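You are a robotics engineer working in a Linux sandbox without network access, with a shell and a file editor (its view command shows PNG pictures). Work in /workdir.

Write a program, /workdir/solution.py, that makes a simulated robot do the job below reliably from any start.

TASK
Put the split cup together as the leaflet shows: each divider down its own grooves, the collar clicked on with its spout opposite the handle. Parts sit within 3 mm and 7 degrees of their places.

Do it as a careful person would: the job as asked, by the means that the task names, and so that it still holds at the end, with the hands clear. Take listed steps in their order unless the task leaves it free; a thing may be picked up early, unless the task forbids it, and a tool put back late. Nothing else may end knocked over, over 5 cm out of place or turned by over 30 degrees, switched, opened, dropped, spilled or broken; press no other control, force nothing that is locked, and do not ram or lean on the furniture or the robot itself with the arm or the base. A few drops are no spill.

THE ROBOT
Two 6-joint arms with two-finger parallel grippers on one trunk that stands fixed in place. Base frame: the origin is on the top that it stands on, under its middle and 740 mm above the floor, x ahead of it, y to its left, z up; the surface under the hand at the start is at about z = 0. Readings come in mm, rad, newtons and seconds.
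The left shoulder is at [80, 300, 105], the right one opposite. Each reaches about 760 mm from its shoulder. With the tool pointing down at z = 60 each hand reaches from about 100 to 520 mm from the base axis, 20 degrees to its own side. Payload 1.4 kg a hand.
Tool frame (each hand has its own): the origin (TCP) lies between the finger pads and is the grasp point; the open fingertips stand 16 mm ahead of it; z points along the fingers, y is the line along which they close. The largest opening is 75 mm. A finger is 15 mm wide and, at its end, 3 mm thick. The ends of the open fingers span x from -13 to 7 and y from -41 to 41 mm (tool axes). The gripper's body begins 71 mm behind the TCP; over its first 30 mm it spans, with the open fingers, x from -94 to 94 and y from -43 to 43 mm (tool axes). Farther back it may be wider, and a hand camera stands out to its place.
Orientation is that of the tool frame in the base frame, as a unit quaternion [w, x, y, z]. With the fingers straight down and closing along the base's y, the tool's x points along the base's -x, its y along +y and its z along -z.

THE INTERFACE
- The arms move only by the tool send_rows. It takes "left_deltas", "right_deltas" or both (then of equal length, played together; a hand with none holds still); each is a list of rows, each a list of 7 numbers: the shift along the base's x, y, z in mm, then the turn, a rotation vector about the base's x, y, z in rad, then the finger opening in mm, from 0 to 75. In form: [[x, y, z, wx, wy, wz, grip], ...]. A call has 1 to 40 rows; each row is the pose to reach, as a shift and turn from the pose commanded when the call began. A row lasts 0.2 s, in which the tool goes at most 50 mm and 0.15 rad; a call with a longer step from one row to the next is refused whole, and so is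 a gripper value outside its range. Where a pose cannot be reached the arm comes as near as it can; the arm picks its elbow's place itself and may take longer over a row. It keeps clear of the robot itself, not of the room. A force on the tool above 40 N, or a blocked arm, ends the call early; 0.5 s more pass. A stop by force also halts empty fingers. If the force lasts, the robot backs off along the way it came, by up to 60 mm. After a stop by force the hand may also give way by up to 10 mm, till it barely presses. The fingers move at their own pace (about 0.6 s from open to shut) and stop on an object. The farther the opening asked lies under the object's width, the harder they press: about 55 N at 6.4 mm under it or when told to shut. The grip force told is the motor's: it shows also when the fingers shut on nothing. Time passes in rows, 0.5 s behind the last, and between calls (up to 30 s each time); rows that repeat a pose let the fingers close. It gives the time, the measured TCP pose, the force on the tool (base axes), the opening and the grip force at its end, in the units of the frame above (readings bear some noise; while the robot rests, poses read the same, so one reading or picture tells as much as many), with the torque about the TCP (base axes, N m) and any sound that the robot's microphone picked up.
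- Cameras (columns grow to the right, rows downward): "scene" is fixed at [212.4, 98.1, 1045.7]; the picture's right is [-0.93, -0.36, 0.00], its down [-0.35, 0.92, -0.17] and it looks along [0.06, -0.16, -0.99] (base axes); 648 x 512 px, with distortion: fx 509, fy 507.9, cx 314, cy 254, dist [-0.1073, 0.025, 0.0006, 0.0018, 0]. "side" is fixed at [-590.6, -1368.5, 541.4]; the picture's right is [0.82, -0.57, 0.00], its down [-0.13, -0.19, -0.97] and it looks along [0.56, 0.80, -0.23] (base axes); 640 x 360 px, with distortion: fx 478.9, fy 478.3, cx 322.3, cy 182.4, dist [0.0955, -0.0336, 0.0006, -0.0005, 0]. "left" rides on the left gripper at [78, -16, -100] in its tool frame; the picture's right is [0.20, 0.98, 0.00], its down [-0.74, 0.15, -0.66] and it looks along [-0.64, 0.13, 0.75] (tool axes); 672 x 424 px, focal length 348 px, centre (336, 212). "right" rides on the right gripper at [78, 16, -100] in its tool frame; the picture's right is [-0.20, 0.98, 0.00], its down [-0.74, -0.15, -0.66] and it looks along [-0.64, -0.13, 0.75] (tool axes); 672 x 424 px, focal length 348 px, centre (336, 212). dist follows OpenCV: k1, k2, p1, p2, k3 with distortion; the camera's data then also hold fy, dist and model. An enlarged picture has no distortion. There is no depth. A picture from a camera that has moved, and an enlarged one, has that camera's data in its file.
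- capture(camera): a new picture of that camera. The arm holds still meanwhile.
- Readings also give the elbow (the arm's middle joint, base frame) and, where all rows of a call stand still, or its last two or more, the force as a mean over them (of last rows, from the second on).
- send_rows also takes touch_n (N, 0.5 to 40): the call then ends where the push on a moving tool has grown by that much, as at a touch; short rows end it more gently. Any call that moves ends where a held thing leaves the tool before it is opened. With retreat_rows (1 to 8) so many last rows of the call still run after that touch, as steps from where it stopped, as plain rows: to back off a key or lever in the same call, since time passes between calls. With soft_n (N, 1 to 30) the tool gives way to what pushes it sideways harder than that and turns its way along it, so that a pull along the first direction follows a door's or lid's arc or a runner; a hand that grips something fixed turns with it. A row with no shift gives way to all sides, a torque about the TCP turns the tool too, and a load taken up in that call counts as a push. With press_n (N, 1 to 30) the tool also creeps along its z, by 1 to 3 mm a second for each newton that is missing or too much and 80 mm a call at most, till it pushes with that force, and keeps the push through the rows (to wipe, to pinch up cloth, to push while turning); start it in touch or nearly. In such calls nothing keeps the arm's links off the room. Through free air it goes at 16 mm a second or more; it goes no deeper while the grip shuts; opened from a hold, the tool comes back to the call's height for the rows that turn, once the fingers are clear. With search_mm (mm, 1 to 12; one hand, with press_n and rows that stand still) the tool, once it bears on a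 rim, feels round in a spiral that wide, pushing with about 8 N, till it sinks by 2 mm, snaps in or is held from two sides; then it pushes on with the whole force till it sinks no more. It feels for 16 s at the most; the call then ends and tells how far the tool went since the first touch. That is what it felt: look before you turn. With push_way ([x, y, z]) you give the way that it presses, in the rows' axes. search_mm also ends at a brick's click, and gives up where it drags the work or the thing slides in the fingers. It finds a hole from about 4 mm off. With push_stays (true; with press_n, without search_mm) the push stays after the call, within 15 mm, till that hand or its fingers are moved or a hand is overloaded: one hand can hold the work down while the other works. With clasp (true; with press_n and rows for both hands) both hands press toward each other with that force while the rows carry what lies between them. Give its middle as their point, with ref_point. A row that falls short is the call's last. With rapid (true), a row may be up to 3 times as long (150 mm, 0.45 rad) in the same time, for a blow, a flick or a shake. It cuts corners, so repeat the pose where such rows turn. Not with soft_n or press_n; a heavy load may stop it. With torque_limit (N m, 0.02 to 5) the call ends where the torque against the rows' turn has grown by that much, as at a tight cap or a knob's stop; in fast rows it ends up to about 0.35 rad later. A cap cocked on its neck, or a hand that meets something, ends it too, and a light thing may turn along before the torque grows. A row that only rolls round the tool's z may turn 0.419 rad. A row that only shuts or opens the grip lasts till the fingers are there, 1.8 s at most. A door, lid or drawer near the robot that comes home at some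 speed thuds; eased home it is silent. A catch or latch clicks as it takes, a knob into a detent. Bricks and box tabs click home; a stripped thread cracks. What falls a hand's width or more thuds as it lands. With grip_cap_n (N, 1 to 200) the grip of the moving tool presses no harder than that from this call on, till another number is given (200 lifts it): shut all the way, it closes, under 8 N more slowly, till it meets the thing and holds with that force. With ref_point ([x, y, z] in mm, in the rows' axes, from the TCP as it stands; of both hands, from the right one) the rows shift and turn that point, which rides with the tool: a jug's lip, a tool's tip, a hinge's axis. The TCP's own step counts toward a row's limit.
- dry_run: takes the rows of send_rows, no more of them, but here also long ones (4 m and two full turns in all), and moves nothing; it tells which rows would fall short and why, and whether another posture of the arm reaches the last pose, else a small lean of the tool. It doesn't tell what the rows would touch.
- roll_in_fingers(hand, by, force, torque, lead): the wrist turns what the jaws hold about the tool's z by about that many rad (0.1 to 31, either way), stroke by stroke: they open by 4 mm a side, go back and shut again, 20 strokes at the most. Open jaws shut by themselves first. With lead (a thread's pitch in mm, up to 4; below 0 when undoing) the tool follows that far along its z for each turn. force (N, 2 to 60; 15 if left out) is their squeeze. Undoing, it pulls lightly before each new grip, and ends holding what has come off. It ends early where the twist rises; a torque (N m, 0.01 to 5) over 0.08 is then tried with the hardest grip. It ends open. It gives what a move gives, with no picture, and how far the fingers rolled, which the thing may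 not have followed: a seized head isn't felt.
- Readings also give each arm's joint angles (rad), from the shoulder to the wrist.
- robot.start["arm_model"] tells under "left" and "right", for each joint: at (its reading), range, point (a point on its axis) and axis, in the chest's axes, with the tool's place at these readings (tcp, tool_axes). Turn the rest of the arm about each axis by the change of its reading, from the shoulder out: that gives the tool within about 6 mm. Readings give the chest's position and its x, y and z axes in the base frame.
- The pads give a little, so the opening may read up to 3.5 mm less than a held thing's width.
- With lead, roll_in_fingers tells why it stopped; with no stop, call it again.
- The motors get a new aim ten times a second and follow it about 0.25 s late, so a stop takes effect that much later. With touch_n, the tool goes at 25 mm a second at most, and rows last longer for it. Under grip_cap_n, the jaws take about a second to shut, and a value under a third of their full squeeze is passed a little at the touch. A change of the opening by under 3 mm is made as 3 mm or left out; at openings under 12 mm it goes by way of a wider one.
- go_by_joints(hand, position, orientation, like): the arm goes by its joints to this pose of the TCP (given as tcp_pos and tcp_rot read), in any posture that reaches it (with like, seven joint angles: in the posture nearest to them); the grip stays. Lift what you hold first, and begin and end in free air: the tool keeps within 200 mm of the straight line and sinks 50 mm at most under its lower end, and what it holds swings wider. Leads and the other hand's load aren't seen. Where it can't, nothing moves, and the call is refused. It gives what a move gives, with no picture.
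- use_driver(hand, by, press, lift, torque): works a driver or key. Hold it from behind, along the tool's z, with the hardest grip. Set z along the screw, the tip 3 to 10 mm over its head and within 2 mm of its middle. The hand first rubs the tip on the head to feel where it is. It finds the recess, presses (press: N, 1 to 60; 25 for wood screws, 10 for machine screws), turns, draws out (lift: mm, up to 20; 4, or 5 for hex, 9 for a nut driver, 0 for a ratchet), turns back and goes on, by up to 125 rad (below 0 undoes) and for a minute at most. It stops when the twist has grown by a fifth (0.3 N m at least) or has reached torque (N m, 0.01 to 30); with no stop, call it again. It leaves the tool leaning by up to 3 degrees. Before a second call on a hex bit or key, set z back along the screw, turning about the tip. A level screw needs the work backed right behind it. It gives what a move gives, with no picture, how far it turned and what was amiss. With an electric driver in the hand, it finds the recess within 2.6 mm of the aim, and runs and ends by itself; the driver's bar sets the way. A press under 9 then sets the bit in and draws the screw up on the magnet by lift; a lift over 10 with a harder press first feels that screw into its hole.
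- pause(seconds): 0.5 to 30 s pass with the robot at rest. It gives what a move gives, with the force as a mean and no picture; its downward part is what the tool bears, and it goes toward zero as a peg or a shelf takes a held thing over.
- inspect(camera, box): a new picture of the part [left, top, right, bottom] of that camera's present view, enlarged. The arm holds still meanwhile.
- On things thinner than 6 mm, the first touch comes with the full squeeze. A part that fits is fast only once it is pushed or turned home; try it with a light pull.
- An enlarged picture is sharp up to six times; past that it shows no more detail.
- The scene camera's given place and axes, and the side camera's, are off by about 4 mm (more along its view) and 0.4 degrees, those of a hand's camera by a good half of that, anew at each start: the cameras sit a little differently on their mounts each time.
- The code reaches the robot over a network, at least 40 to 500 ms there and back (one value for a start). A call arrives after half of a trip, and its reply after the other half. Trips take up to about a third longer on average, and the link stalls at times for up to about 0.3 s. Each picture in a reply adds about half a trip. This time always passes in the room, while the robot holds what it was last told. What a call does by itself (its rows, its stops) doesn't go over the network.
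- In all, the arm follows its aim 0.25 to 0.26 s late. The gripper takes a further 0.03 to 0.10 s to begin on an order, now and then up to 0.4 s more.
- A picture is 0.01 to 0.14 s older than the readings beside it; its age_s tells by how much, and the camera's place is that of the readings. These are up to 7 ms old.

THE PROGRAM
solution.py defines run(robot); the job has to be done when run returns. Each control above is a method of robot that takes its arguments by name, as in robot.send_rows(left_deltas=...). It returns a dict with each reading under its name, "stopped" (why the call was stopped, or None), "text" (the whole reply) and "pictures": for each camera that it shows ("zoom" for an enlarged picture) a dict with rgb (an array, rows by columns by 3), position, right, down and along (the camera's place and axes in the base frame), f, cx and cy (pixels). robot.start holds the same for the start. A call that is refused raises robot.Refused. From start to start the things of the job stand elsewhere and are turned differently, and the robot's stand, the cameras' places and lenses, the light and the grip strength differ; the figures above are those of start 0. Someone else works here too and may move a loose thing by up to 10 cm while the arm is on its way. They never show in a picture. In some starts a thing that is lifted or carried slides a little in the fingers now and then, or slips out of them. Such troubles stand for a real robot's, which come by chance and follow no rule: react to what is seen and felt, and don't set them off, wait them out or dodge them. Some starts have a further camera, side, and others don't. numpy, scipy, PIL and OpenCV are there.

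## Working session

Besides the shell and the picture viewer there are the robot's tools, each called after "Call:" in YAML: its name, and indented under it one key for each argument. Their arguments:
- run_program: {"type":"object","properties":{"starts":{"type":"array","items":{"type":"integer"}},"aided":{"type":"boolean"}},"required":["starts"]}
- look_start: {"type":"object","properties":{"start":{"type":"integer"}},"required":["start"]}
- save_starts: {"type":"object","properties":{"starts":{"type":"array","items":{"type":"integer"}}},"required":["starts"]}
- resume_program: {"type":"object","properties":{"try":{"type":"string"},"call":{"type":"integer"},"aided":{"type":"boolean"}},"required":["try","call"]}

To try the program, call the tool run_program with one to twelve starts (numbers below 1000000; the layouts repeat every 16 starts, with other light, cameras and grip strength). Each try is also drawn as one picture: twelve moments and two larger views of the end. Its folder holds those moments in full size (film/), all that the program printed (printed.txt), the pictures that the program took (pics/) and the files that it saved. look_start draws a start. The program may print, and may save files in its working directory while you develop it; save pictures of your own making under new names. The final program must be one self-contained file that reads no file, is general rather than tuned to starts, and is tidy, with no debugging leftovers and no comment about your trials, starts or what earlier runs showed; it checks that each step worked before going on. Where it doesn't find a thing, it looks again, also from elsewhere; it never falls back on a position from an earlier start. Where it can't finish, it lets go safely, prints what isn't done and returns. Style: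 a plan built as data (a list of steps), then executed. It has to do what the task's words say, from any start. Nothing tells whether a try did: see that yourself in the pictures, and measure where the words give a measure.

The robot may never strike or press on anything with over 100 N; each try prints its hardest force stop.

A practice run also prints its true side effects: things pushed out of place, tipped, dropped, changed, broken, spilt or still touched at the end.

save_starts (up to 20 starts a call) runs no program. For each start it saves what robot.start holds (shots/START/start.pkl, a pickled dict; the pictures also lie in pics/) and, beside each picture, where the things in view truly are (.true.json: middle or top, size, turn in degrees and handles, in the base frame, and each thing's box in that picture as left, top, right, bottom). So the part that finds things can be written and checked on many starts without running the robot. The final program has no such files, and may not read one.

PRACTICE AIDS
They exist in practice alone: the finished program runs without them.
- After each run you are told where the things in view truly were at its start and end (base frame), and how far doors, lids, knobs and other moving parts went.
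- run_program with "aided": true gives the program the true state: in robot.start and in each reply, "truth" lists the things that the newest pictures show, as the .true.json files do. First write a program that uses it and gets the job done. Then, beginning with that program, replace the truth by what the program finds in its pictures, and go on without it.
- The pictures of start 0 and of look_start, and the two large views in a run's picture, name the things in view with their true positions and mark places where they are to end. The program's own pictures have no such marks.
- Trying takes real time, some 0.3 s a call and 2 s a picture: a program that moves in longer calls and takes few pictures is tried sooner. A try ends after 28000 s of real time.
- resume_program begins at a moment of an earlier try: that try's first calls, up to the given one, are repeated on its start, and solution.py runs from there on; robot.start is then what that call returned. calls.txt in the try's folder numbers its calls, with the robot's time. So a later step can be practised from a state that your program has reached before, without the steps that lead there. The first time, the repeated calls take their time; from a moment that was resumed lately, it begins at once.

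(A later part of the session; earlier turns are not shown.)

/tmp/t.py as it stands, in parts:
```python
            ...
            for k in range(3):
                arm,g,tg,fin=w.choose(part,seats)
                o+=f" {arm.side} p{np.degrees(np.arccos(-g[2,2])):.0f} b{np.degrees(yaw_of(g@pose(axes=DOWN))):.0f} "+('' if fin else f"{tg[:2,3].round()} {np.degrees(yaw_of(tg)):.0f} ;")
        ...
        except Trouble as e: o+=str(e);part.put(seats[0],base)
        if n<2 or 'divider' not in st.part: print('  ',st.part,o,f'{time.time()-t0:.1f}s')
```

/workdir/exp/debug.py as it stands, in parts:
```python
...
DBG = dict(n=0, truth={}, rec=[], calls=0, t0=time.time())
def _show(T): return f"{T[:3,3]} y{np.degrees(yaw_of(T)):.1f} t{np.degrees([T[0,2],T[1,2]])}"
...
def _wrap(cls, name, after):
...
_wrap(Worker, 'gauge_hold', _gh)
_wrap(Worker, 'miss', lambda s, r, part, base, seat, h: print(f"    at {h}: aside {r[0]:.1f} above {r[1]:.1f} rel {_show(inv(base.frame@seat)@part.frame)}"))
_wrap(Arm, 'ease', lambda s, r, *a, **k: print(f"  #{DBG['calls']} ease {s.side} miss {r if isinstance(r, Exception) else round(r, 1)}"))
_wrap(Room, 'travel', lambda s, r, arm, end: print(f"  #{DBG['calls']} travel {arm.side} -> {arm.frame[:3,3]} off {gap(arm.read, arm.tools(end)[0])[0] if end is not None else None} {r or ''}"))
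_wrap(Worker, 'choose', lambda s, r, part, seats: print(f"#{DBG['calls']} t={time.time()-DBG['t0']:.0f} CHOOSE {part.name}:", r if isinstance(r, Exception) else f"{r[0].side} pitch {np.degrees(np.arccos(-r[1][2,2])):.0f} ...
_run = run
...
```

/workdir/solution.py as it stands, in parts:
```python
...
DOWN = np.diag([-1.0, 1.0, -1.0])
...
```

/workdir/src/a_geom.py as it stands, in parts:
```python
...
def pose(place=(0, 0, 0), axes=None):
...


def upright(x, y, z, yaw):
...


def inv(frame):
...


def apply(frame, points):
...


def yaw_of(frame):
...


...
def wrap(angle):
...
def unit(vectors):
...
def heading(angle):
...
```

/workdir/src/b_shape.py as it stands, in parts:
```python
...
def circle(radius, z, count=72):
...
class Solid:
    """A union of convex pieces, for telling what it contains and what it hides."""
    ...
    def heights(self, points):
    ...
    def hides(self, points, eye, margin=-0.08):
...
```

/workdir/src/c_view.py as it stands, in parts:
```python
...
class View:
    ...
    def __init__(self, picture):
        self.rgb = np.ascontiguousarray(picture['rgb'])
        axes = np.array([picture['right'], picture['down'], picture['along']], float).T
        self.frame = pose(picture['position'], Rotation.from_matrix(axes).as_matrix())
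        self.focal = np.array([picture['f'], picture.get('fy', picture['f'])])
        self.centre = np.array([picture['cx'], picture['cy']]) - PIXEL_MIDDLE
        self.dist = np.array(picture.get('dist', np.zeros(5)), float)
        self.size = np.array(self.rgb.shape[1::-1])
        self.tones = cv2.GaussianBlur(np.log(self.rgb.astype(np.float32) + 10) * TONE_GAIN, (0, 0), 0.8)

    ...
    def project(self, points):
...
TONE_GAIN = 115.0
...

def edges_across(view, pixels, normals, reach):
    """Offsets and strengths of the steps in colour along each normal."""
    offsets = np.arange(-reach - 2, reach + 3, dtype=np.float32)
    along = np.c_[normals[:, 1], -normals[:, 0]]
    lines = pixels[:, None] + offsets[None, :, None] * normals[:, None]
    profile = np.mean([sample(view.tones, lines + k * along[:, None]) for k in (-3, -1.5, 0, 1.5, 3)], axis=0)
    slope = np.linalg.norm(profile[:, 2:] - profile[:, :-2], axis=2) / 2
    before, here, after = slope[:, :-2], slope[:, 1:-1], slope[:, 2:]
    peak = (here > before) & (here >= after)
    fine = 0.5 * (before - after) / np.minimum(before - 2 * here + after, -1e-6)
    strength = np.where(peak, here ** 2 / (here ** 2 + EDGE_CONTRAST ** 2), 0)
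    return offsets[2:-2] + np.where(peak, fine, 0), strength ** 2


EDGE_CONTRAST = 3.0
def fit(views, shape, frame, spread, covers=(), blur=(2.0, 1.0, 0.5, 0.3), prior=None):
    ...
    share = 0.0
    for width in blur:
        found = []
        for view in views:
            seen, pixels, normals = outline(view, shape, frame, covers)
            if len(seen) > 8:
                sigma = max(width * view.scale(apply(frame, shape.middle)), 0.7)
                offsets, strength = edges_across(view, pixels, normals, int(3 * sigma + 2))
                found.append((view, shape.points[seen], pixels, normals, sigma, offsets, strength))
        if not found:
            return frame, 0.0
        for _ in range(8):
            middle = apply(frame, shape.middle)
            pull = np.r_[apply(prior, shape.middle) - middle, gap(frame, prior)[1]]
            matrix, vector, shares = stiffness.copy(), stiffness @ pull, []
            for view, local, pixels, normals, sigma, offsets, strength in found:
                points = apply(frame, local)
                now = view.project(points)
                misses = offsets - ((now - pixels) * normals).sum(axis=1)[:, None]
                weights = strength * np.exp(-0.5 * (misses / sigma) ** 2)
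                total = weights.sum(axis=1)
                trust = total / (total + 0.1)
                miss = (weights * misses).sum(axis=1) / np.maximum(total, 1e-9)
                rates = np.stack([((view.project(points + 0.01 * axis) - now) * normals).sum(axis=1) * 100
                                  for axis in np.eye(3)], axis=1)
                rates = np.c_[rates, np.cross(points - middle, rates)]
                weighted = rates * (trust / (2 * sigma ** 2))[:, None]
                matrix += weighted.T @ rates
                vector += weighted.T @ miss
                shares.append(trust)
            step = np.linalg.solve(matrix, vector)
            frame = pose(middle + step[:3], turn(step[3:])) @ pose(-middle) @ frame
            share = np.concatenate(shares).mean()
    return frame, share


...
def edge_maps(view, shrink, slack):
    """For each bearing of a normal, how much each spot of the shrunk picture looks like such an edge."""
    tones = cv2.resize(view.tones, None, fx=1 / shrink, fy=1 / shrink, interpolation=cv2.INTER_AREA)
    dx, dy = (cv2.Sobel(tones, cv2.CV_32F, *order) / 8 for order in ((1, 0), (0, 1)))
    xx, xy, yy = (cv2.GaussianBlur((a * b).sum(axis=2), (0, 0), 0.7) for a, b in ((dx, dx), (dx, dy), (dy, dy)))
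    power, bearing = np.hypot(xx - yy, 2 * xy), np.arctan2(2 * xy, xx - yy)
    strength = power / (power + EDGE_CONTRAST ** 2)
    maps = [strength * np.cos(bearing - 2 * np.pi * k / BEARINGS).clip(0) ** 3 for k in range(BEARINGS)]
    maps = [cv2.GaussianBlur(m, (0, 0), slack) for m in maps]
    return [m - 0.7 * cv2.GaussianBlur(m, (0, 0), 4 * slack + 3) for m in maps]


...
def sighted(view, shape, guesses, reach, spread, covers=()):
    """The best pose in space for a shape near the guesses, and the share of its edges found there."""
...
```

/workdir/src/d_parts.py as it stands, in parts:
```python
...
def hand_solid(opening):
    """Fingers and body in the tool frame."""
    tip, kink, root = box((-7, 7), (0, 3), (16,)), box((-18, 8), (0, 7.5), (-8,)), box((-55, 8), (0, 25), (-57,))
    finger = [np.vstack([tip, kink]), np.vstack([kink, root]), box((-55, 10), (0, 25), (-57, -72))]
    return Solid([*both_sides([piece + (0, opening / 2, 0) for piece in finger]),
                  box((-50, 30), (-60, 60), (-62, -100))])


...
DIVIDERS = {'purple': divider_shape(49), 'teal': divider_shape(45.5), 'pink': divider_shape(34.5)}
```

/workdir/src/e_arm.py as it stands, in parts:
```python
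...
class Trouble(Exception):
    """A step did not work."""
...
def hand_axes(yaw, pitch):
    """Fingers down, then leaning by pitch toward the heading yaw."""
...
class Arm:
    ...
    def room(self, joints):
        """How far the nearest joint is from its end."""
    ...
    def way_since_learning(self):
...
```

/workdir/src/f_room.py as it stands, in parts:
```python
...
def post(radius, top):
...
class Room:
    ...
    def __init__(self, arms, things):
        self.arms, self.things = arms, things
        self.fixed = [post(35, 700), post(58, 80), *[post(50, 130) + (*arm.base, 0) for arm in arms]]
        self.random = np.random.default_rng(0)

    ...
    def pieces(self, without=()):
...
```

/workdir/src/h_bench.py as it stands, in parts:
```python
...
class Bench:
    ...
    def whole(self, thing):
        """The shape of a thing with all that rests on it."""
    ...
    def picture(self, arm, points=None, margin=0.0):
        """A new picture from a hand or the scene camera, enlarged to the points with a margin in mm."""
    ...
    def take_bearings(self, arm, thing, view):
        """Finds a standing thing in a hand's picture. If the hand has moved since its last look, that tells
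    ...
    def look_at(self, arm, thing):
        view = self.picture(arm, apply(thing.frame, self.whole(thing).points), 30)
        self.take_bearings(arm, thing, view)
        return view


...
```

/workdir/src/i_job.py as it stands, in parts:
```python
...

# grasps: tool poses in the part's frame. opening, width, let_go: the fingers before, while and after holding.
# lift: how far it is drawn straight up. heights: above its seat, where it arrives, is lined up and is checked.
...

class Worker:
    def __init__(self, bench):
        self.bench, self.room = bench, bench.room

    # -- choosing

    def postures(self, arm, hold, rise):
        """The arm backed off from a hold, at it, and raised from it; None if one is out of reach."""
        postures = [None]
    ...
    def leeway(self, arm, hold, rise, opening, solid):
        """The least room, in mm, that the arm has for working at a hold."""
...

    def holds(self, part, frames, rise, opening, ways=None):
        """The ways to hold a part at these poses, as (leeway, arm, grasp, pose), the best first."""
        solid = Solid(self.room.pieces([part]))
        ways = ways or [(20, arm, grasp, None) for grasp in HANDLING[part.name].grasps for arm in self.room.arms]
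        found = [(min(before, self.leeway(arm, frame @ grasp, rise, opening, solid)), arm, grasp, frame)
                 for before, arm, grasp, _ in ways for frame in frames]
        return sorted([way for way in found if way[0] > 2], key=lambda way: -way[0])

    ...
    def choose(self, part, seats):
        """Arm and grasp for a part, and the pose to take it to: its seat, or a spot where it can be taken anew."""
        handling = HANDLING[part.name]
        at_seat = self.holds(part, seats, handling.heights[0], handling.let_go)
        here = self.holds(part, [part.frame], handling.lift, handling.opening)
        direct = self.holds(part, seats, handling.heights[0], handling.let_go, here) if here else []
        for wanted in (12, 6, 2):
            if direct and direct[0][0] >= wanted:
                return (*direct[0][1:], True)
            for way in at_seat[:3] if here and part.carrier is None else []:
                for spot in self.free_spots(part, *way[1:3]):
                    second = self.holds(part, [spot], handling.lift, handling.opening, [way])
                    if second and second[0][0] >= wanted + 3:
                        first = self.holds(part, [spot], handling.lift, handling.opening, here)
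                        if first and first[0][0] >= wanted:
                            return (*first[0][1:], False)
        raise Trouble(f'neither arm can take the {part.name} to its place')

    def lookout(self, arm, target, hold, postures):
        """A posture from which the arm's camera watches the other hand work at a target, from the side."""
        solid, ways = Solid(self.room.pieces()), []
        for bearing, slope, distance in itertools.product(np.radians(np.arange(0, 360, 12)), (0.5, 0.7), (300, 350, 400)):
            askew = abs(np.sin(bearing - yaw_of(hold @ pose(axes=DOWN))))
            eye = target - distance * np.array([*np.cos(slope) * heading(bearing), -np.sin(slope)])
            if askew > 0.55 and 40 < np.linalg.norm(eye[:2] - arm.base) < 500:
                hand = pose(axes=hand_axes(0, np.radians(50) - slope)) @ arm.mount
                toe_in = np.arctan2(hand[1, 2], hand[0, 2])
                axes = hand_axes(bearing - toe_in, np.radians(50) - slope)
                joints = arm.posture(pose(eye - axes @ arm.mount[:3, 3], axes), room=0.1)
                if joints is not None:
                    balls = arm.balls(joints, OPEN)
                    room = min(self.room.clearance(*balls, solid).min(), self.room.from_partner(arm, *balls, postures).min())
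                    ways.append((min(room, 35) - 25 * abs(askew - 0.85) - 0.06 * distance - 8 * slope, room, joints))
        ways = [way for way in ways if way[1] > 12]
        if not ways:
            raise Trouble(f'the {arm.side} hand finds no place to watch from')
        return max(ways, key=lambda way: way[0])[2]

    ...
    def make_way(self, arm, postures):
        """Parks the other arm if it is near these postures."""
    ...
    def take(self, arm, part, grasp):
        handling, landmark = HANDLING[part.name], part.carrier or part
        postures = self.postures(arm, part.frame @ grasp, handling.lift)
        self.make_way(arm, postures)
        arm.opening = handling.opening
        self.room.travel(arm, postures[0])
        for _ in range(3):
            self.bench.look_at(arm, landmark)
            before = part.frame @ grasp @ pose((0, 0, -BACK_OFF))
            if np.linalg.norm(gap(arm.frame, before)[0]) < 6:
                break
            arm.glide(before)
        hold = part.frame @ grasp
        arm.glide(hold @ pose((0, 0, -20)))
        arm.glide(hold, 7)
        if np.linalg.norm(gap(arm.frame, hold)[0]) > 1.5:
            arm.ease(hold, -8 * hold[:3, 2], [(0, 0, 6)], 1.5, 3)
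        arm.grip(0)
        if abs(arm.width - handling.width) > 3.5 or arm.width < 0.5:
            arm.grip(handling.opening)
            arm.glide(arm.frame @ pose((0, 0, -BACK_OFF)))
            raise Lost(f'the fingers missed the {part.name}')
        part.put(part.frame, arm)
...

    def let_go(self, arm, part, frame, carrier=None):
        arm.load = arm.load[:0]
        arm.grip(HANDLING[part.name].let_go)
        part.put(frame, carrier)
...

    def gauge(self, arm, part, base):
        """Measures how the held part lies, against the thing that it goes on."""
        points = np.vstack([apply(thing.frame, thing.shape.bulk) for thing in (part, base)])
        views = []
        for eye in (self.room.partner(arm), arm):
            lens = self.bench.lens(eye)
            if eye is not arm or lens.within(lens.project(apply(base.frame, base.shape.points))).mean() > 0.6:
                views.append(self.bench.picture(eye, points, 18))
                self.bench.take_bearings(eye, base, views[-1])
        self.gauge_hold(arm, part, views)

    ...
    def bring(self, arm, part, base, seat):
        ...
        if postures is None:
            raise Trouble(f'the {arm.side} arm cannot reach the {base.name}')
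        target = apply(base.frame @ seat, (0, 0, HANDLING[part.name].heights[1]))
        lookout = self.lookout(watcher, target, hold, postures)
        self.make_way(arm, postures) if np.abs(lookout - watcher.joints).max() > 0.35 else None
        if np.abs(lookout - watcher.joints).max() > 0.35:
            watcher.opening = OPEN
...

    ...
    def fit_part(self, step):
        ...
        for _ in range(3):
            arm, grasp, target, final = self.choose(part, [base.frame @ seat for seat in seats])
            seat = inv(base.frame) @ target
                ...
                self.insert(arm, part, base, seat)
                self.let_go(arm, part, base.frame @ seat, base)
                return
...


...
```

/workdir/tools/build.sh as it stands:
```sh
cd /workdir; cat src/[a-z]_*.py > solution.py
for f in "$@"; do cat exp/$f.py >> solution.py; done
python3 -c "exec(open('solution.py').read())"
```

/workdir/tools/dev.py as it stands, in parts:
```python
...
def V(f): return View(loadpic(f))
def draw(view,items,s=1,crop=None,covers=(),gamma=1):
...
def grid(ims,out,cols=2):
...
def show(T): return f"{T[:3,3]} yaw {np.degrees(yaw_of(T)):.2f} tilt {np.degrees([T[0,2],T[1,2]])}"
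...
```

View /workdir/v/a.png

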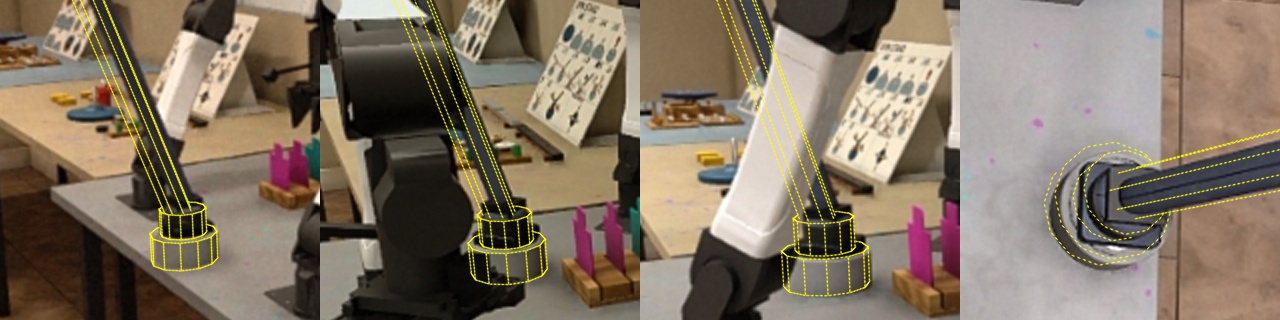

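```bash
cd /workdir; python3 - <<'EOF'
s=open('src/f_room.py').read()
s=s.replace("self.fixed = [post(35, 700), post(58, 80), *[post(50, 130) + (*arm.base, 0) for arm in arms]]",
"strut = np.vstack([circle(22, 60, 12) + (6, 0, 0), circle(22, 700, 12) - (215, 0, 0)])\n        self.fixed = [post(54, 46), post(40, 86), strut, *[post(50, 130) + (*arm.base, 0) for arm in arms]]")
open('src/f_room.py','w').write(s)
s=open('src/i_job.py').read()
a=s.index("# grasps: tool poses");b=s.index("class Worker")
s=s[:a]+'''# A grasp is the tool's pose in the part's frame, with the opening before, while and after holding.
Grasp = namedtuple('Grasp', 'frame opening width let_go')
# grasps serve to fit a part, spare ones only to shift it on the table. lift: how far it is drawn straight up.
# heights: above its seat, where it arrives, is lined up and is checked. turns: the ways round in which it fits.
Handling = namedtuple('Handling', 'grasps spare lift heights turns')
BACK_OFF = 50.0


def grasps_at(pad, bearings, pitches, *openings):
    """Grasps that put the pads, 6 mm ahead of the tool's origin, on a point."""
    return [Grasp(pose(pad, hand_axes(*np.radians((bearing, pitch)))) @ pose((0, 0, -6)), *openings)
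            for pitch in pitches for bearing in bearings]


def band_grasps():
    return [grasp for angle in (60, -60, 90, -90, 125, -125) for grasp in
            grasps_at((*51.5 * heading(np.radians(angle)), 13), (angle + 90, angle - 90), (0, 20, 38), 40, 13, 34)]


DIVIDER_HANDLING = Handling(grasps_at((0, 0, 100), (0, 180), (45, 52, 60), 30, 3, 10), [], 32, (112, 96, 72, 40, 2), (0, 180))
HANDLING = {
    **{name: DIVIDER_HANDLING for name in SHAPES if 'divider' in name},
    'handle': Handling(grasps_at((-20, 0, 48), (0, 180), (0, 15, 30, 45), 50, 17.4, 40), [], 30, (100, 80, 66, 48, 2), (0,)),
    'collar': Handling(grasps_at((63, 0, 22), (180, 0), (0, 12, 25), 72, 46, 65), band_grasps(), 30, (42, 17, 4), (0,)),
    'comb': Handling(grasps_at((0, 0, 25), (90, -90), (0, 12, 25, 40), 30, 5, 16), [], 30, (40, 19, 8, 1), (0, 180)),
}
Way = namedtuple('Way', 'leeway arm grasp frame')
AMPLE = 14.0


def bearing_of(hand):
    return yaw_of(hand @ pose(axes=DOWN))


'''+s[b:]
a=s.index("    def holds(");b=s.index("    def lookout")
s=s[:a]+'''    def holds(self, part, frames, ways, fitting=False):
        """Those of the ways that also serve for the part at one of these poses, the best first."""
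        solid, handling, found = Solid(self.room.pieces([part])), HANDLING[part.name], []
        for (before, arm, grasp, _), frame in itertools.product(ways, frames):
            needs = (handling.heights[0], grasp.let_go) if fitting else (handling.lift, grasp.opening)
            found.append(Way(min(before, self.leeway(arm, frame @ grasp.frame, *needs, solid)), arm, grasp, frame))
        return sorted([way for way in found if way.leeway > 2], key=lambda way: -way.leeway)

    def free_spots(self, part, way):
        """Poses on the table where a part could stand for being taken in this way."""
        solid, size = Solid(self.room.pieces([part])), np.linalg.norm(part.shape.bulk[:, :2], axis=1).max()
        for swing, distance, bearing in itertools.product(np.radians((0, 30, -30, 60, -60)), (300, 250, 350, 400, 200, 450),
                                                          np.radians(sorted(range(-90, 91, 10), key=abs))):
            x, y = way.arm.base + distance * heading(bearing)
            if x > 130 and abs(y) < 430 and solid.distance([(x, y, 15), (x, y, 60)]).min() > size + 20:
                yield upright(x, y, 0, bearing + swing - bearing_of(way.grasp.frame))

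    def choose(self, part, seats):
        """The way to take a part, and whether that leads to its seat or only to a spot where it can be taken anew."""
        handling = HANDLING[part.name]
        fitting, spare = ([Way(AMPLE, arm, grasp, None) for arm in self.room.arms for grasp in grasps]
                          for grasps in (handling.grasps, handling.spare))
        here = self.holds(part, [part.frame], fitting)
        direct = self.holds(part, seats, here, fitting=True)
        if direct and (direct[0].leeway > 8 or part.carrier):
            return direct[0], True
        here += self.holds(part, [part.frame], spare)
        finals = self.holds(part, seats, fitting, fitting=True)[:3]
        for wanted in (AMPLE, 8, 2):
            firsts = [way for way in here if way.leeway >= wanted]
            for final in finals if firsts else []:
                for spot in self.free_spots(part, final):
                    second = self.holds(part, [spot], [final._replace(leeway=AMPLE)])
                    first = self.holds(part, [spot], firsts) if second and second[0].leeway >= max(wanted, 10) else []
                    if first and first[0].leeway >= wanted:
                        return first[0], False
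        if direct:
            return direct[0], True
        raise Trouble(f'neither arm can take the {part.name} to its place')

'''+s[b:]
s=s.replace("yaw_of(hold @ pose(axes=DOWN))","bearing_of(hold)")
s=s.replace("if askew > 0.55 and","if askew > 0.4 and").replace("(0.5, 0.7), (300, 350, 400)","(0.5, 0.7), (300, 350, 400, 450)")
s=s.replace('''        postures = self.postures(arm, part.frame @ grasp, handling.lift)
''','''        postures = self.postures(arm, part.frame @ grasp.frame, handling.lift)
''').replace("part.frame @ grasp @ pose","part.frame @ grasp.frame @ pose").replace("hold = part.frame @ grasp\n","hold = part.frame @ grasp.frame\n")
s=s.replace("handling.opening","grasp.opening").replace("handling.width","grasp.width")
s=s.replace("def let_go(self, arm, part, frame, carrier=None):","def let_go(self, arm, part, grasp, frame, carrier=None):").replace("HANDLING[part.name].let_go","grasp.let_go")
s=s.replace("arm, grasp, target, final = self.choose","(_, arm, grasp, target), final = self.choose").replace("self.let_go(arm, part, base","self.let_go(arm, part, grasp, base")
open('src/i_job.py','w').write(s)
s=open('exp/debug.py').read()
s=s.replace('''f"{r[0].side} pitch {np.degrees(np.arccos(-r[1][2,2])):.0f} bearing {np.degrees(yaw_of(r[1]@pose(axes=DOWN))):.0f} final {r[3]} to {_show(r[2])}"''','''f"{r[0].arm.side} lee {r[0].leeway:.0f} w {r[0].grasp.width} pitch {np.degrees(np.arccos(-r[0].grasp.frame[2,2])):.0f} bearing {np.degrees(bearing_of(r[0].grasp.frame)):.0f} final {r[1]} to {_show(r[0].frame)}"''')
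open('exp/debug.py','w').write(s)
s=open('/tmp/t.py').read()
s=s.replace("arm,g,tg,fin=w.choose(part,seats)","(lee,arm,G,tg),fin=w.choose(part,seats);g=G.frame;o+=f' [{lee:.0f}] w{G.width}'").replace("n<2 or 'divider' not in st.part","n<2 or 'divider' not in st.part and (st.part!='comb' or n==6)")
open('tools/plan_test.py','w').write(s)
EOF
python3 tools/plan_test.py $(seq 0 15)
```

```text
start 0
   purple divider  [14] w3 left p45 b0  eye [ 125. -214.  245.] 0.6s
   first teal divider  [13] w3 right p52 b180  eye [142.  95. 245.] 0.6s
   second teal divider  [13] w3 left p45 b0  eye [ 108. -214.  245.] 0.6s
   first pink divider  [13] w3 right p60 b180  eye [159.  95. 245.] 0.5s
   second pink divider  [13] w3 left p45 b0  eye [  91. -214.  245.] 0.6s
   handle  [14] w17.4 right p0 b180 [210.  40.] -60 ; [14] w17.4 left p15 b0  eye [ 125. -132.  244.] 1.0s
   collar  [14] w46 right p12 b180  eye [125.  95. 245.] 0.5s
   comb  [14] w5 right p12 b90  eye [184. 145. 285.] 0.6s
start 1
   purple divider  [14] w3 left p45 b0  eye [ 176. -353.  245.] 0.5s
   first teal divider  [13] w3 left p45 b0  eye [ 233. -373.  245.] 0.5s
   second teal divider  [13] w3 left p45 b0  eye [ 164. -365.  245.] 0.5s
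   first pink divider  [13] w3 left p45 b0  eye [ 245. -361.  245.] 0.5s
   second pink divider  [13] w3 left p45 b0  eye [ 115. -336.  245.] 0.5s
   handle  [14] w17.4 right p0 b180 [ 214. -123.] -70 ; [14] w17.4 left p30 b0  eye [ 162. -327.  244.] 1.7s
   collar  [14] w13 right p38 b-145 [ 355. -352.] 170 ; [14] w13 right p0 b-150 [ 355. -352.] 20 ; [14] w46 right p12 b0  eye [325. 105. 245.] 5.2s
   comb  [14] w5 right p12 b-90 the left hand finds no place to watch from 0.7s
start 2
   handle  [3] w17.4 right p15 b0 [210.  40.] -30 ; [14] w17.4 left p15 b0  eye [ 125. -132.  244.] 1.6s
   collar  [14] w13 right p20 b-150 [138. 143.] -100 ; [14] w46 right p12 b180  eye [125.  95. 245.] 1.4s
start 3
   handle  [14] w17.4 right p0 b180 [210.  40.] -60 ; [14] w17.4 left p15 b0  eye [ 125. -132.  244.] 1.0s
   collar  [14] w46 right p12 b180  eye [125.  95. 245.] 0.5s
start 4
   handle  [12] w17.4 right p45 b180 [163.  18.] -70 ; [14] w17.4 left p15 b0  eye [ 125. -132.  244.] 0.9s
   collar  [14] w46 right p12 b180  eye [125.  95. 245.] 0.5s
start 5
   handle  [14] w17.4 right p0 b0 [210.  40.] -30 ; [14] w17.4 left p15 b0  eye [ 125. -132.  244.] 2.0s
   collar  [14] w46 right p12 b180  eye [125.  95. 245.] 0.5s
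start 6
   handle  [14] w17.4 right p45 b0 [295. 214.] 10 ; [14] w17.4 left p30 b0  eye [ 162. -327.  244.] 1.9s
   collar  [14] w13 right p0 b-150 [ 355. -352.] 20 ; [14] w46 right p12 b0  eye [325. 105. 245.] 2.0s
   comb  [14] w5 right p12 b-90 the left hand finds no place to watch from 0.7s
start 7
   handle  [14] w17.4 left p30 b0  eye [ 125. -132.  244.] 0.6s
   collar  [14] w13 right p0 b145 [ 410. -300.] -180 ; [14] w46 right p12 b180  eye [125.  95. 245.] 1.3s
start 8
   handle  [14] w17.4 right p0 b180 [210.  40.] -60 ; [14] w17.4 left p15 b0  eye [ 125. -132.  244.] 0.9s
   collar  [14] w13 right p0 b-150 [ 410. -300.] -180 ; [14] w46 right p12 b180  eye [125.  95. 245.] 1.3s
start 9
   handle  [14] w17.4 right p0 b0 [210.  40.] -30 ; [14] w17.4 left p15 b0  eye [ 125. -132.  244.] 1.8s
   collar  [14] w46 right p0 b180 [ 410. -300.] -180 ; [14] w46 right p12 b180  eye [125.  95. 245.] 1.3s
start 10
   handle  [14] w17.4 left p30 b0  eye [ 125. -132.  244.] 0.5s
   collar  [14] w46 right p12 b180  eye [125.  95. 245.] 0.5s
start 11
   handle  [14] w17.4 right p0 b180 [ 214. -123.] -70 ; [14] w17.4 left p30 b0  eye [ 162. -327.  244.] 1.5s
   collar  [14] w46 right p25 b0  eye [257. 135. 269.] 0.5s
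start 12
   handle  [14] w17.4 right p0 b180 [210.  40.] -60 ; [14] w17.4 left p15 b0  eye [ 125. -132.  244.] 1.0s
   collar  [14] w13 right p0 b-150 [ 410. -300.] -180 ; [14] w46 right p12 b180  eye [125.  95. 245.] 1.3s
start 13
   handle  [14] w17.4 left p45 b0  eye [ 125. -132.  244.] 0.5s
   collar  [14] w46 right p12 b180  eye [125.  95. 245.] 0.5s
start 14
   handle  [5] w17.4 right p0 b180 [210.  40.] -60 ; [14] w17.4 left p15 b0  eye [ 125. -132.  244.] 0.9s
   collar  [14] w13 right p0 b-150 [ 410. -300.] -180 ; [14] w46 right p12 b180  eye [125.  95. 245.] 1.3s
start 15
   handle  [14] w17.4 right p0 b180 [210.  40.] -60 ; [14] w17.4 left p15 b0  eye [ 125. -132.  244.] 0.9s
   collar  [14] w46 right p12 b180  eye [125.  95. 245.] 0.5s
```

```bash
cd /workdir; sed -i 's/^AMPLE = 14.0/AMPLE = 11.0/' src/i_job.py; python3 tools/plan_test.py 0 | head -6; sh tools/build.sh debug
```

```text
start 0
   purple divider  [11] w3 left p45 b0  eye [ 125. -214.  245.] 0.6s
   first teal divider  [11] w3 left p45 b0  eye [ 142. -214.  245.] 0.6s
   second teal divider  [11] w3 left p45 b0  eye [ 108. -214.  245.] 0.6s
   first pink divider  [11] w3 left p45 b0  eye [ 159. -214.  245.] 0.5s
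   second pink divider  [11] w3 left p45 b0  eye [  91. -214.  245.] 0.6s
```

Call:
run_program:
  starts: [0]

```text
start 0: the program ran to its end; ended at 82 s after 55 calls; force stops 0; side effects: sc divider0 is still touched; picture: runs/010_start0/film.png
truly, at the start (base frame, mm): purple divider middle [399.0, 180.0, 62.0], turned -90.0 degrees; teal divider middle [357.0, 180.0, 62.0], turned -90.0 degrees; teal divider middle [441.0, 180.0, 62.0], turned -90.0 degrees; pink divider middle [273.0, 180.0, 62.0], turned -90.0 degrees; pink divider middle [315.0, 180.0, 62.0], turned -90.0 degrees; black handle middle [428.0, -196.0, 32.0], turned -55.0 degrees; flow comb middle [278.0, -350.0, 24.0], turned 0.0 degrees; spout collar middle [524.0, -347.0, 14.0], turned -130.0 degrees; split cup middle [338.0, -52.0, 48.0], turned -90.0 degrees; cup leaflet middle [652.0, 13.0, 133.0], turned -90.0 degrees
truly, at the end (base frame, mm): purple divider middle [320.0, -82.0, 143.0], turned -99.0 degrees; teal divider middle [357.0, 180.0, 62.0], turned -90.0 degrees; teal divider middle [441.0, 180.0, 62.0], turned -90.0 degrees; pink divider middle [273.0, 180.0, 62.0], turned -90.0 degrees; pink divider middle [315.0, 180.0, 62.0], turned -90.0 degrees; black handle middle [428.0, -196.0, 32.0], turned -55.0 degrees; flow comb middle [278.0, -350.0, 24.0], turned 0.0 degrees; spout collar middle [524.0, -347.0, 14.0], turned -130.0 degrees; split cup middle [336.0, -59.0, 55.0], turned -89.0 degrees; cup leaflet middle [652.0, 13.0, 133.0], turned -90.0 degrees
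-0.]
  held purple divider share 0.81 tool-in-part [ -1.1   8.1 127. ] pitch 52.9 w 2.1 F [ 3.1 -3.1  2.8]
    at 96: aside 14.4 above -7.6 rel [ 7.2 -9.1 88.4] y4.1 t[-2.6  3.8]
  #32 ease left miss 1.9
  #33 right sees cup share 0.70 thing moved [ 0.1  0.  -0. ] [-0. -0. -0.]
  held purple divider share 0.82 tool-in-part [ -5.2  16.3 134.4] pitch 55.9 w 2.1 F [ 5.  -4.2  3.1]
    at 96: aside 21.2 above -6.1 rel [ 11.7 -13.3  89.9] y5.1 t[-2.3  2.9]
  #38 ease left miss 1.2
  #39 right sees cup share 0.69 thing moved [0.5 0.3 0. ] [-0.  -0.   0.1]
  held purple divider share 0.82 tool-in-part [-13.2  30.5 143.8] pitch 58.5 w 2.1 F [ 8.5 -5.3  5.3]
    at 96: aside 26.1 above -8.2 rel [ 15.4 -17.1  87.8] y4.7 t[-2.4  1.6]
  #44 ease left miss 0.5
  #45 right sees cup share 0.70 thing moved [ 0.1 -0.  -0. ] [ 0.  0. -0.]
  held purple divider share 0.88 tool-in-part [-25.3  31.8 130.2] pitch 52.6 w 2.1 F [-5.4  0.4 -4.2]
    at 96: aside 16.2 above 8.9 rel [  0.7  12.  105. ] y-5.2 t[ 3.5 -6.7]
  #50 ease left miss 1.2
  #51 right sees cup share 0.66 thing moved [ 0.1 -0.   0. ] [ 0. -0. -0.]
  held purple divider share 0.75 tool-in-part [ -5.4  10.1 125. ] pitch 51.6 w 2.1 F [ 1.7 -2.1  0.9]
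    at 96: aside 35.5 above 4.4 rel [-23.7  21.7 100.4] y-5.9 t[ 1.1 -0.2]
  #53 right sees cup share 0.68 thing moved [-0. -0.  0.] [-0. -0.  0.]
  held purple divider share 0.74 tool-in-part [ -4.3  15.8 127.9] pitch 52.1 w 2.1 F [ 3.9 -3.9  1.8]
    at 72: aside 3.4 above -1.6 rel [-0.3 -2.5 70.4] y0.9 t[-0.4 -1. ]
  #55 right sees cup share 0.49 thing moved [0. 0. 0.] [0. 0. 0.]
Traceback (most recent call last):
  File "solution.py", line 1393, in run
    try: _run(_Robot(robot))
         ~~~~^^^^^^^^^^^^^^^
  File "solution.py", line 1320, in run
    step.action(worker, step)
    ~~~~~~~~~~~^^^^^^^^^^^^^^
  File "solution.py", line 1297, in fit_part
    self.insert(arm, part, base, seat)
    ~~~~~~~~~~~^^^^^^^^^^^^^^^^^^^^^^^
  File "solution.py", line 1278, in insert
    self.gauge(arm, part, base)
    ~~~~~~~~~~^^^^^^^^^^^^^^^^^
  File "solution.py", line 1221, in gauge
    self.bench.take_bearings(eye, base, views[-1])
    ~~~~~~~~~~~~~~~~~~~~~~~~^^^^^^^^^^^^^^^^^^^^^^
  File "solution.py", line 1373, in _take_bearings
    try: _tb(self, arm, thing, view)
         ~~~^^^^^^^^^^^^^^^^^^^^^^^^
  File "solution.py", line 1036, in take_bearings
    raise Lost(f'the {thing.name} is not where it was')
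<run_path>.Lost: the cup is not where it was
END calls 55 t=149
```

```bash
cd /workdir; head -36 runs/010_start0/printed.txt; ls runs/010_start0; python3 tools/mont.py v/a.png 2 0.9 $(ls runs/010_start0/o*.jpg | head -4)
```

```text
#3 find leaflet True last share 0.89 [655.4  20.9   0. ] y-90.2 t[0. 0.]
#4 find collar True last share 0.90 [ 533.8 -331.3   -0. ] y-129.7 t[ 0. -0.]
#5 find rack True last share 0.81 [358.8 187.1   0. ] y90.2 t[ 0. -0.]
#6 find holder True last share 0.92 [ 281.3 -344.2   -0. ] y-179.2 t[-0. -0.]
#7 find handle True last share 0.91 [ 430.8 -189.8   -0. ] y-54.1 t[-0.  0.]
#8 find cup True last share 0.85 [339.8 -53.5  -0. ] y-89.8 t[ 0. -0.]
rack: [('purple di', -42, 1.7), ('first tea', -84, 1.7), ('second te', 0, 1.6), ('first pin', 41, 1.7), ('second pi', 83, 1.7)]
#9 t=16 CHOOSE purple divider: left lee 11 w 3 pitch 45 bearing 180 final True to [339.8 -53.5   5.2] y90.2 t[ 0. -0.]
  #11 travel left -> [396.  226.5 147.8] off [ 1.3  0.1 -0.2] 
  #12 left sees rack share 0.76 hand off [ 1.1 11.6  0.9] [ 0.1 -0.3  0. ]
  #14 left sees rack share 0.75 hand off [ 0.2 -0.1 -0.7] [ 0.1  0.1 -0.1]
  #20 travel right -> [ 214.1 -145.1  178.2] off [1.8 2.9 1.8] 
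  #21 right sees cup share 0.69 hand off [ 6.1 -3.9 -2.2] [-2.5  2.5 -1.2]
  #23 travel left -> [338.3 -49.3 221.1] off [ 0.8 -0.9  1.1] 
  #24 right sees cup share 0.70 thing moved [-0.2 -0.5 -0. ] [ 0.  -0.  -0.1]
  held purple divider share 0.86 tool-in-part [ -0.    7.4 118.3] pitch 49.8 w 2.1 F [-5.3  4.2 -4.7]
  #26 ease left miss 0.4
  #27 right sees cup share 0.69 thing moved [ 0.1  0.  -0. ] [-0. -0. -0.]
  held purple divider share 0.81 tool-in-part [ -1.1   8.1 127. ] pitch 52.9 w 2.1 F [ 3.1 -3.1  2.8]
    at 96: aside 14.4 above -7.6 rel [ 7.2 -9.1 88.4] y4.1 t[-2.6  3.8]
  #32 ease left miss 1.9
  #33 right sees cup share 0.70 thing moved [ 0.1  0.  -0. ] [-0. -0. -0.]
  held purple divider share 0.82 tool-in-part [ -5.2  16.3 134.4] pitch 55.9 w 2.1 F [ 5.  -4.2  3.1]
    at 96: aside 21.2 above -6.1 rel [ 11.7 -13.3  89.9] y5.1 t[-2.3  2.9]
  #38 ease left miss 1.2
  #39 right sees cup share 0.69 thing moved [0.5 0.3 0. ] [-0.  -0.   0.1]
  held purple divider share 0.82 tool-in-part [-13.2  30.5 143.8] pitch 58.5 w 2.1 F [ 8.5 -5.3  5.3]
    at 96: aside 26.1 above -8.2 rel [ 15.4 -17.1  87.8] y4.7 t[-2.4  1.6]
  #44 ease left miss 0.5
  #45 right sees cup share 0.70 thing moved [ 0.1 -0.  -0. ] [ 0.  0. -0.]
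  held purple divider share 0.88 tool-in-part [-25.3  31.8 130.2] pitch 52.6 w 2.1 F [-5.4  0.4 -4.2]
    at 96: aside 16.2 above 8.9 rel [  0.7  12.  105. ] y-5.2 t[ 3.5 -6.7]
  #50 ease left miss 1.2
  #51 right sees cup share 0.66 thing moved [ 0.1 -0.   0. ] [ 0. -0. -0.]
  held purple divider share 0.75 tool-in-part [ -5.4  10.1 125. ] pitch 51.6 w 2.1 F [ 1.7 -2.1  0.9]
    at 96: aside 35.5 above 4.4 rel [-23.7  21.7 100.4] y-5.9 t[ 1.1 -0.2]
calls.txt
film
film.png
o012.jpg
o014.jpg
o021.jpg
o024.jpg
o027.jpg
o033.jpg
o039.jpg
o045.jpg
o051.jpg
o053.jpg
o055.jpg
pics
printed.txt
rec.pkl
solution.py
```

View /workdir/v/a.png

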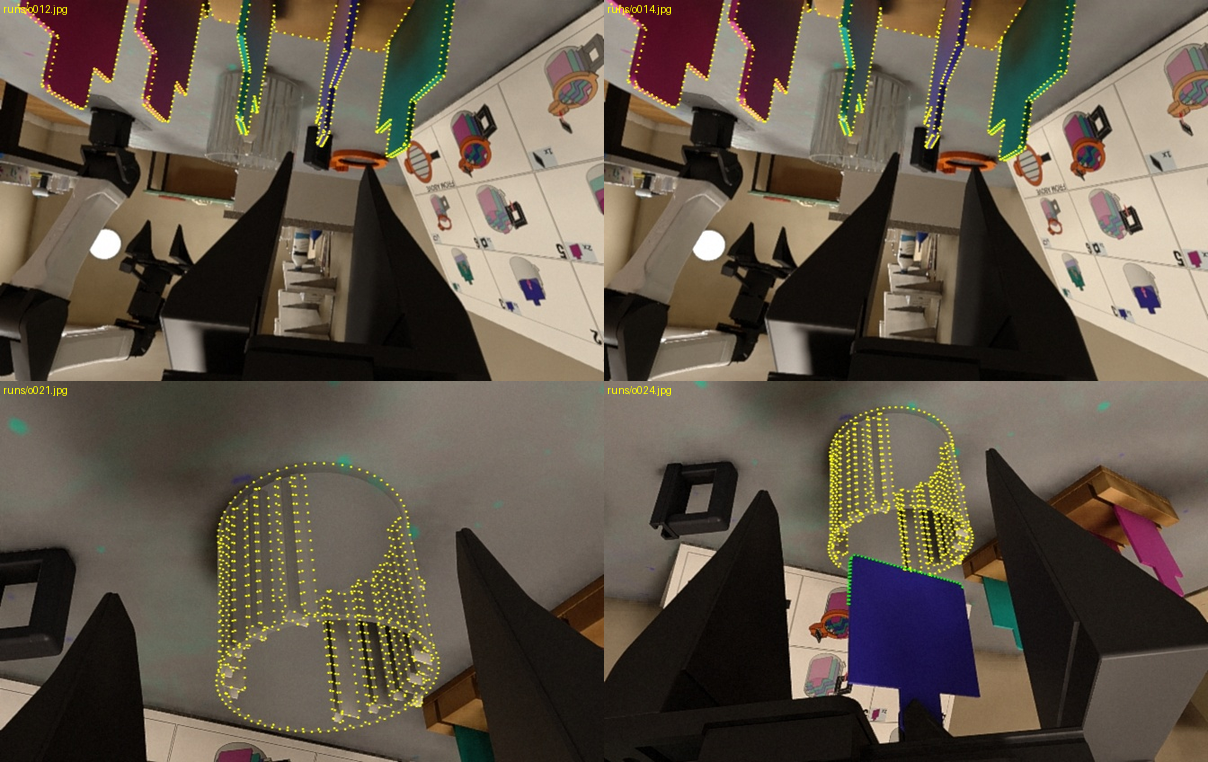

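```bash
cd /workdir; sed -i 's/box((-50, 30), (-60, 60), (-62, -100))/box((-50, 10), (-94, 94), (-62, -100))/' src/d_parts.py
cat >> tools/dev.py <<'EOF'
def rec(run): return pickle.load(open(f'/workdir/runs/{run}/rec.pkl','rb'))
def runview(run,call,frame=None):
    d=f'/workdir/runs/{run}';L=[l.split() for l in open(d+'/calls.txt')]
    pics=sorted(f for f in glob.glob(d+'/pics/*.png') if not os.path.basename(f).startswith('000'))
    k=[int(l[0]) for l in L if l[-1] in('inspect','capture')].index(call)
    v=V(pics[k])
    if frame is not None: v.frame=frame
    return v
EOF
cat > /tmp/t2.py <<'EOF'
exec(open('/workdir/tools/dev.py').read())
R=[r for r in rec('010_start0') if r['kind']=='held'];ims=[]
for r in R[:6]:
    v=runview('010_start0',r['calls'][0],r['views'][0]);cov=[(hand_solid(2),r['hand'],2)]
    T,s=sighted(v,DIVIDERS['purple'],[r['hand']@inv(DIVIDER_HANDLING.grasps[1].frame)],22,FREE,cov)
    print(s,show(T),inv(inv(r['hand'])@T)[:3,3])
    if len(ims)<2:
        c=v.project(apply(T,(0,0,54)));ims.append(draw(v,[(DIVIDERS['purple'],T)] if ims else [],3,crop=(c[0]-100,c[1]-105,c[0]+100,c[1]+105),covers=cov,gamma=.7))
grid(ims,'v/a.png',2)
EOF
python3 /tmp/t2.py
```

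```text
0.7905023728898688 [340.61 -46.78 111.53] yaw 90.48 tilt [ 0.68 -1.8 ] [  0.98   3.61 109.57]
0.7467709448878742 [325.83 -62.72 109.84] yaw 86.94 tilt [3.87 2.78] [  3.07   1.18 110.13]
0.7672927367251439 [316.44 -66.7  120.17] yaw 82.45 tilt [8.56 5.18] [  2.16   2.67 109.51]
0.7667817473333237 [304.1  -74.37 129.41] yaw 77.73 tilt [11.83  6.29] [  1.87   3.   108.4 ]
0.8467464253583208 [285.06 -84.2  140.42] yaw 73.41 tilt [14.24  7.68] [  1.79   2.93 108.26]
0.7991494354146715 [296.96 -90.7  122.17] yaw 77.47 tilt [7.17 4.78] [  1.59   2.53 109.53]
```

View /workdir/v/a.png

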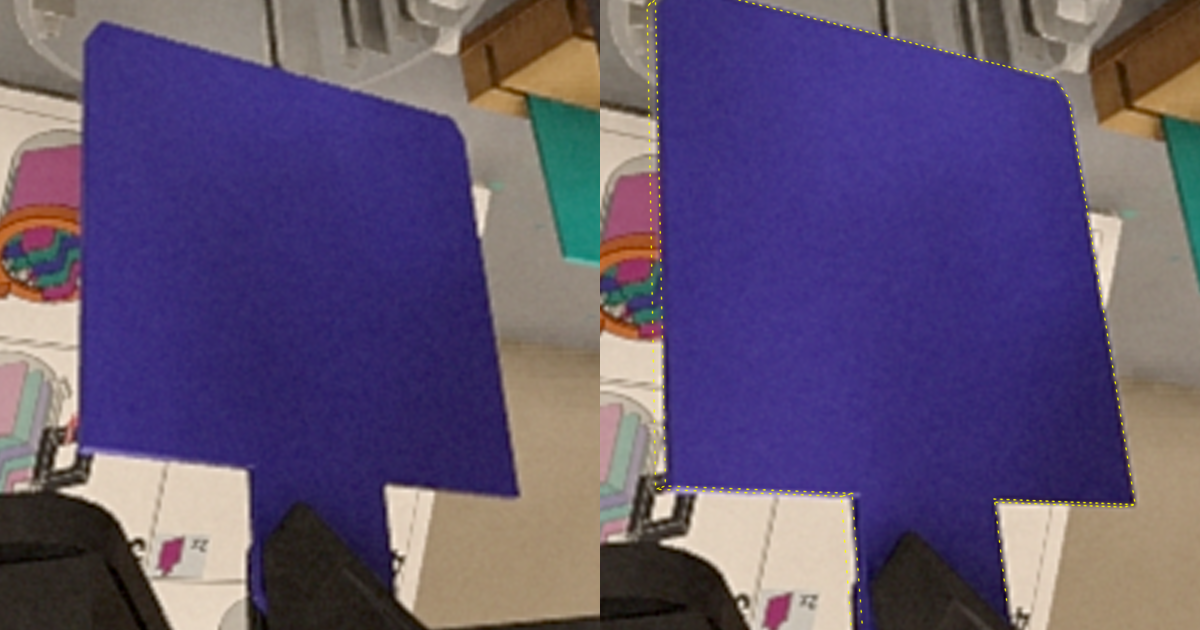

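```bash
cd /workdir; python3 - <<'EOF'
s=open('src/c_view.py').read()
s=s.replace("cv2.GaussianBlur(np.log(self.rgb.astype(np.float32) + 10) * TONE_GAIN, (0, 0), 0.8)","cv2.GaussianBlur(self.rgb.astype(np.float32) + 10, (0, 0), 0.8)")
s=s.replace("tones = cv2.resize(view.tones, None","tones = cv2.resize(np.log(view.tones) * TONE_GAIN, None")
s=s.replace('''    slope = np.linalg.norm(profile[:, 2:] - profile[:, :-2], axis=2) / 2
''','''    steps = (profile[:, 2:] - profile[:, :-2]) / 2
    slope, contrast = np.linalg.norm(steps, axis=2), np.linalg.norm(steps / profile[:, 1:-1], axis=2)[:, 1:-1] * TONE_GAIN
''')
s=s.replace("np.where(peak, here ** 2 / (here ** 2 + EDGE_CONTRAST ** 2), 0)","np.where(peak, contrast ** 2 / (contrast ** 2 + EDGE_CONTRAST ** 2), 0)")
s=s.replace('''def edges_across(''','''def edge_weights(view, shape, frame, seen):
    """Edges on the silhouette count fully. Creases within it may hardly show, and count little."""
    eye, points = apply(inv(frame), view.eye), shape.points[seen]
    aside = 0.4 * unit(np.cross(points - eye, shape.ways[seen]))
    inside = [shape.solid.hides(eye + 1.5 * (points + side - eye), eye, 0) for side in (aside, -aside)]
    return np.where(inside[0] & inside[1], 0.25, 1.0)


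def edges_across(''')
s=s.replace("found.append((view, shape.points[seen], pixels, normals, sigma, offsets, strength))","found.append((view, shape.points[seen], pixels, normals, sigma, offsets, strength,\n                              edge_weights(view, shape, frame, seen)))")
s=s.replace("sigma, offsets, strength in found:","sigma, offsets, strength, worth in found:")
s=s.replace("weighted = rates * (trust / (2 * sigma ** 2))[:, None]","weighted = rates * (worth * trust / (2 * sigma ** 2))[:, None]")
s=s.replace("shares.append(trust)","shares.append((worth @ trust, worth.sum()))").replace("share = np.concatenate(shares).mean()","share = np.divide(*np.sum(shares, axis=0))")
open('src/c_view.py','w').write(s)
s=open('src/i_job.py').read()
s=s.replace('''        points = np.vstack([apply(thing.frame, thing.shape.bulk) for thing in (part, base)])
        views = []
''','''        views = []
''')
s=s.replace('''                views.append(self.bench.picture(eye, points, 18))
                self.bench.take_bearings(eye, base, views[-1])
''','''                self.bench.look_at(eye, base)
                views.append(self.bench.picture(eye, apply(part.frame, part.shape.bulk), 15))
''')
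s=s.replace("target = apply(base.frame @ seat, (0, 0, HANDLING[part.name].heights[1]))","target = apply(base.frame @ seat, part.shape.middle * (1, 1, 0.5) + (0, 0, HANDLING[part.name].heights[1]))")
s=s.replace("        self.make_way(arm, postures) if np.abs(lookout - watcher.joints).max() > 0.35 else None\n","")
open('src/i_job.py','w').write(s)
s=open('src/h_bench.py').read()
s=s.replace('''        view = self.picture(arm, apply(thing.frame, self.whole(thing).points), 30)
        self.take_bearings(arm, thing, view)
        return view
''','''        margin = 12 + 20 * min(arm.way_since_learning(), 1)
        self.take_bearings(arm, thing, self.picture(arm, apply(thing.frame, self.whole(thing).points), margin))
''')
open('src/h_bench.py','w').write(s)
s=open('exp/debug.py').read()
s=s.replace('''_wrap(Worker, 'miss', lambda s, r, part, base, seat, h: print(f"    at {h}: aside {r[0]:.1f} above {r[1]:.1f} rel {_show(inv(base.frame@seat)@part.frame)}"))''',
'''def _true_rel(part, base):
    T = DBG['truth']; T = T.get('things', []) if isinstance(T, dict) else T
    if not T: return ''
    def best(th):
        c = apply(th.frame, th.shape.middle); key = th.name.split()[-1]
        L = [t for t in T if key == t['name'].split()[-1]]
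        return (min(L, key=lambda t: np.linalg.norm(t['centre'] - c)), c) if L else (None, c)
    (p, cp), (b, cb) = best(part), best(base)
    if p is None or b is None: return ''
    return f"ERR {cp - cb - np.array(p['centre']) + b['centre']} yaw {np.degrees(wrap(2*(yaw_of(part.frame)-yaw_of(base.frame)-np.radians(p['yaw']-b['yaw'])))/2):.1f} tilts {p['tilt']},{b['tilt']}"
_wrap(Worker, 'miss', lambda s, r, part, base, seat, h: print(f"    at {h}: aside {r[0]:.1f} above {r[1]:.1f} rel {_show(inv(base.frame@seat)@part.frame)}", _true_rel(part, base)))''')
open('exp/debug.py','w').write(s)
EOF
python3 /tmp/t2.py; sh tools/build.sh debug
```

```text
0.8424445290845798 [339.95 -47.01 111.77] yaw 89.65 tilt [ 0.54 -1.5 ] [  0.58   2.69 109.33]
0.8432173310428362 [325.64 -61.88 109.84] yaw 85.87 tilt [4.1 3. ] [  1.76   1.4  110.11]
0.8388354423314979 [316.12 -66.86 120.34] yaw 82.45 tilt [8.56 5.16] [  2.41   2.36 109.4 ]
0.8303711097083765 [303.68 -74.67 129.63] yaw 77.69 tilt [11.82  6.35] [  2.16   2.6  108.31]
0.8758611532473024 [284.81 -84.3  140.56] yaw 73.32 tilt [14.24  7.69] [  1.96   2.69 108.21]
0.8656105417542453 [296.79 -90.76 122.27] yaw 77.52 tilt [7.09 4.7 ] [  1.87   2.25 109.45]
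```

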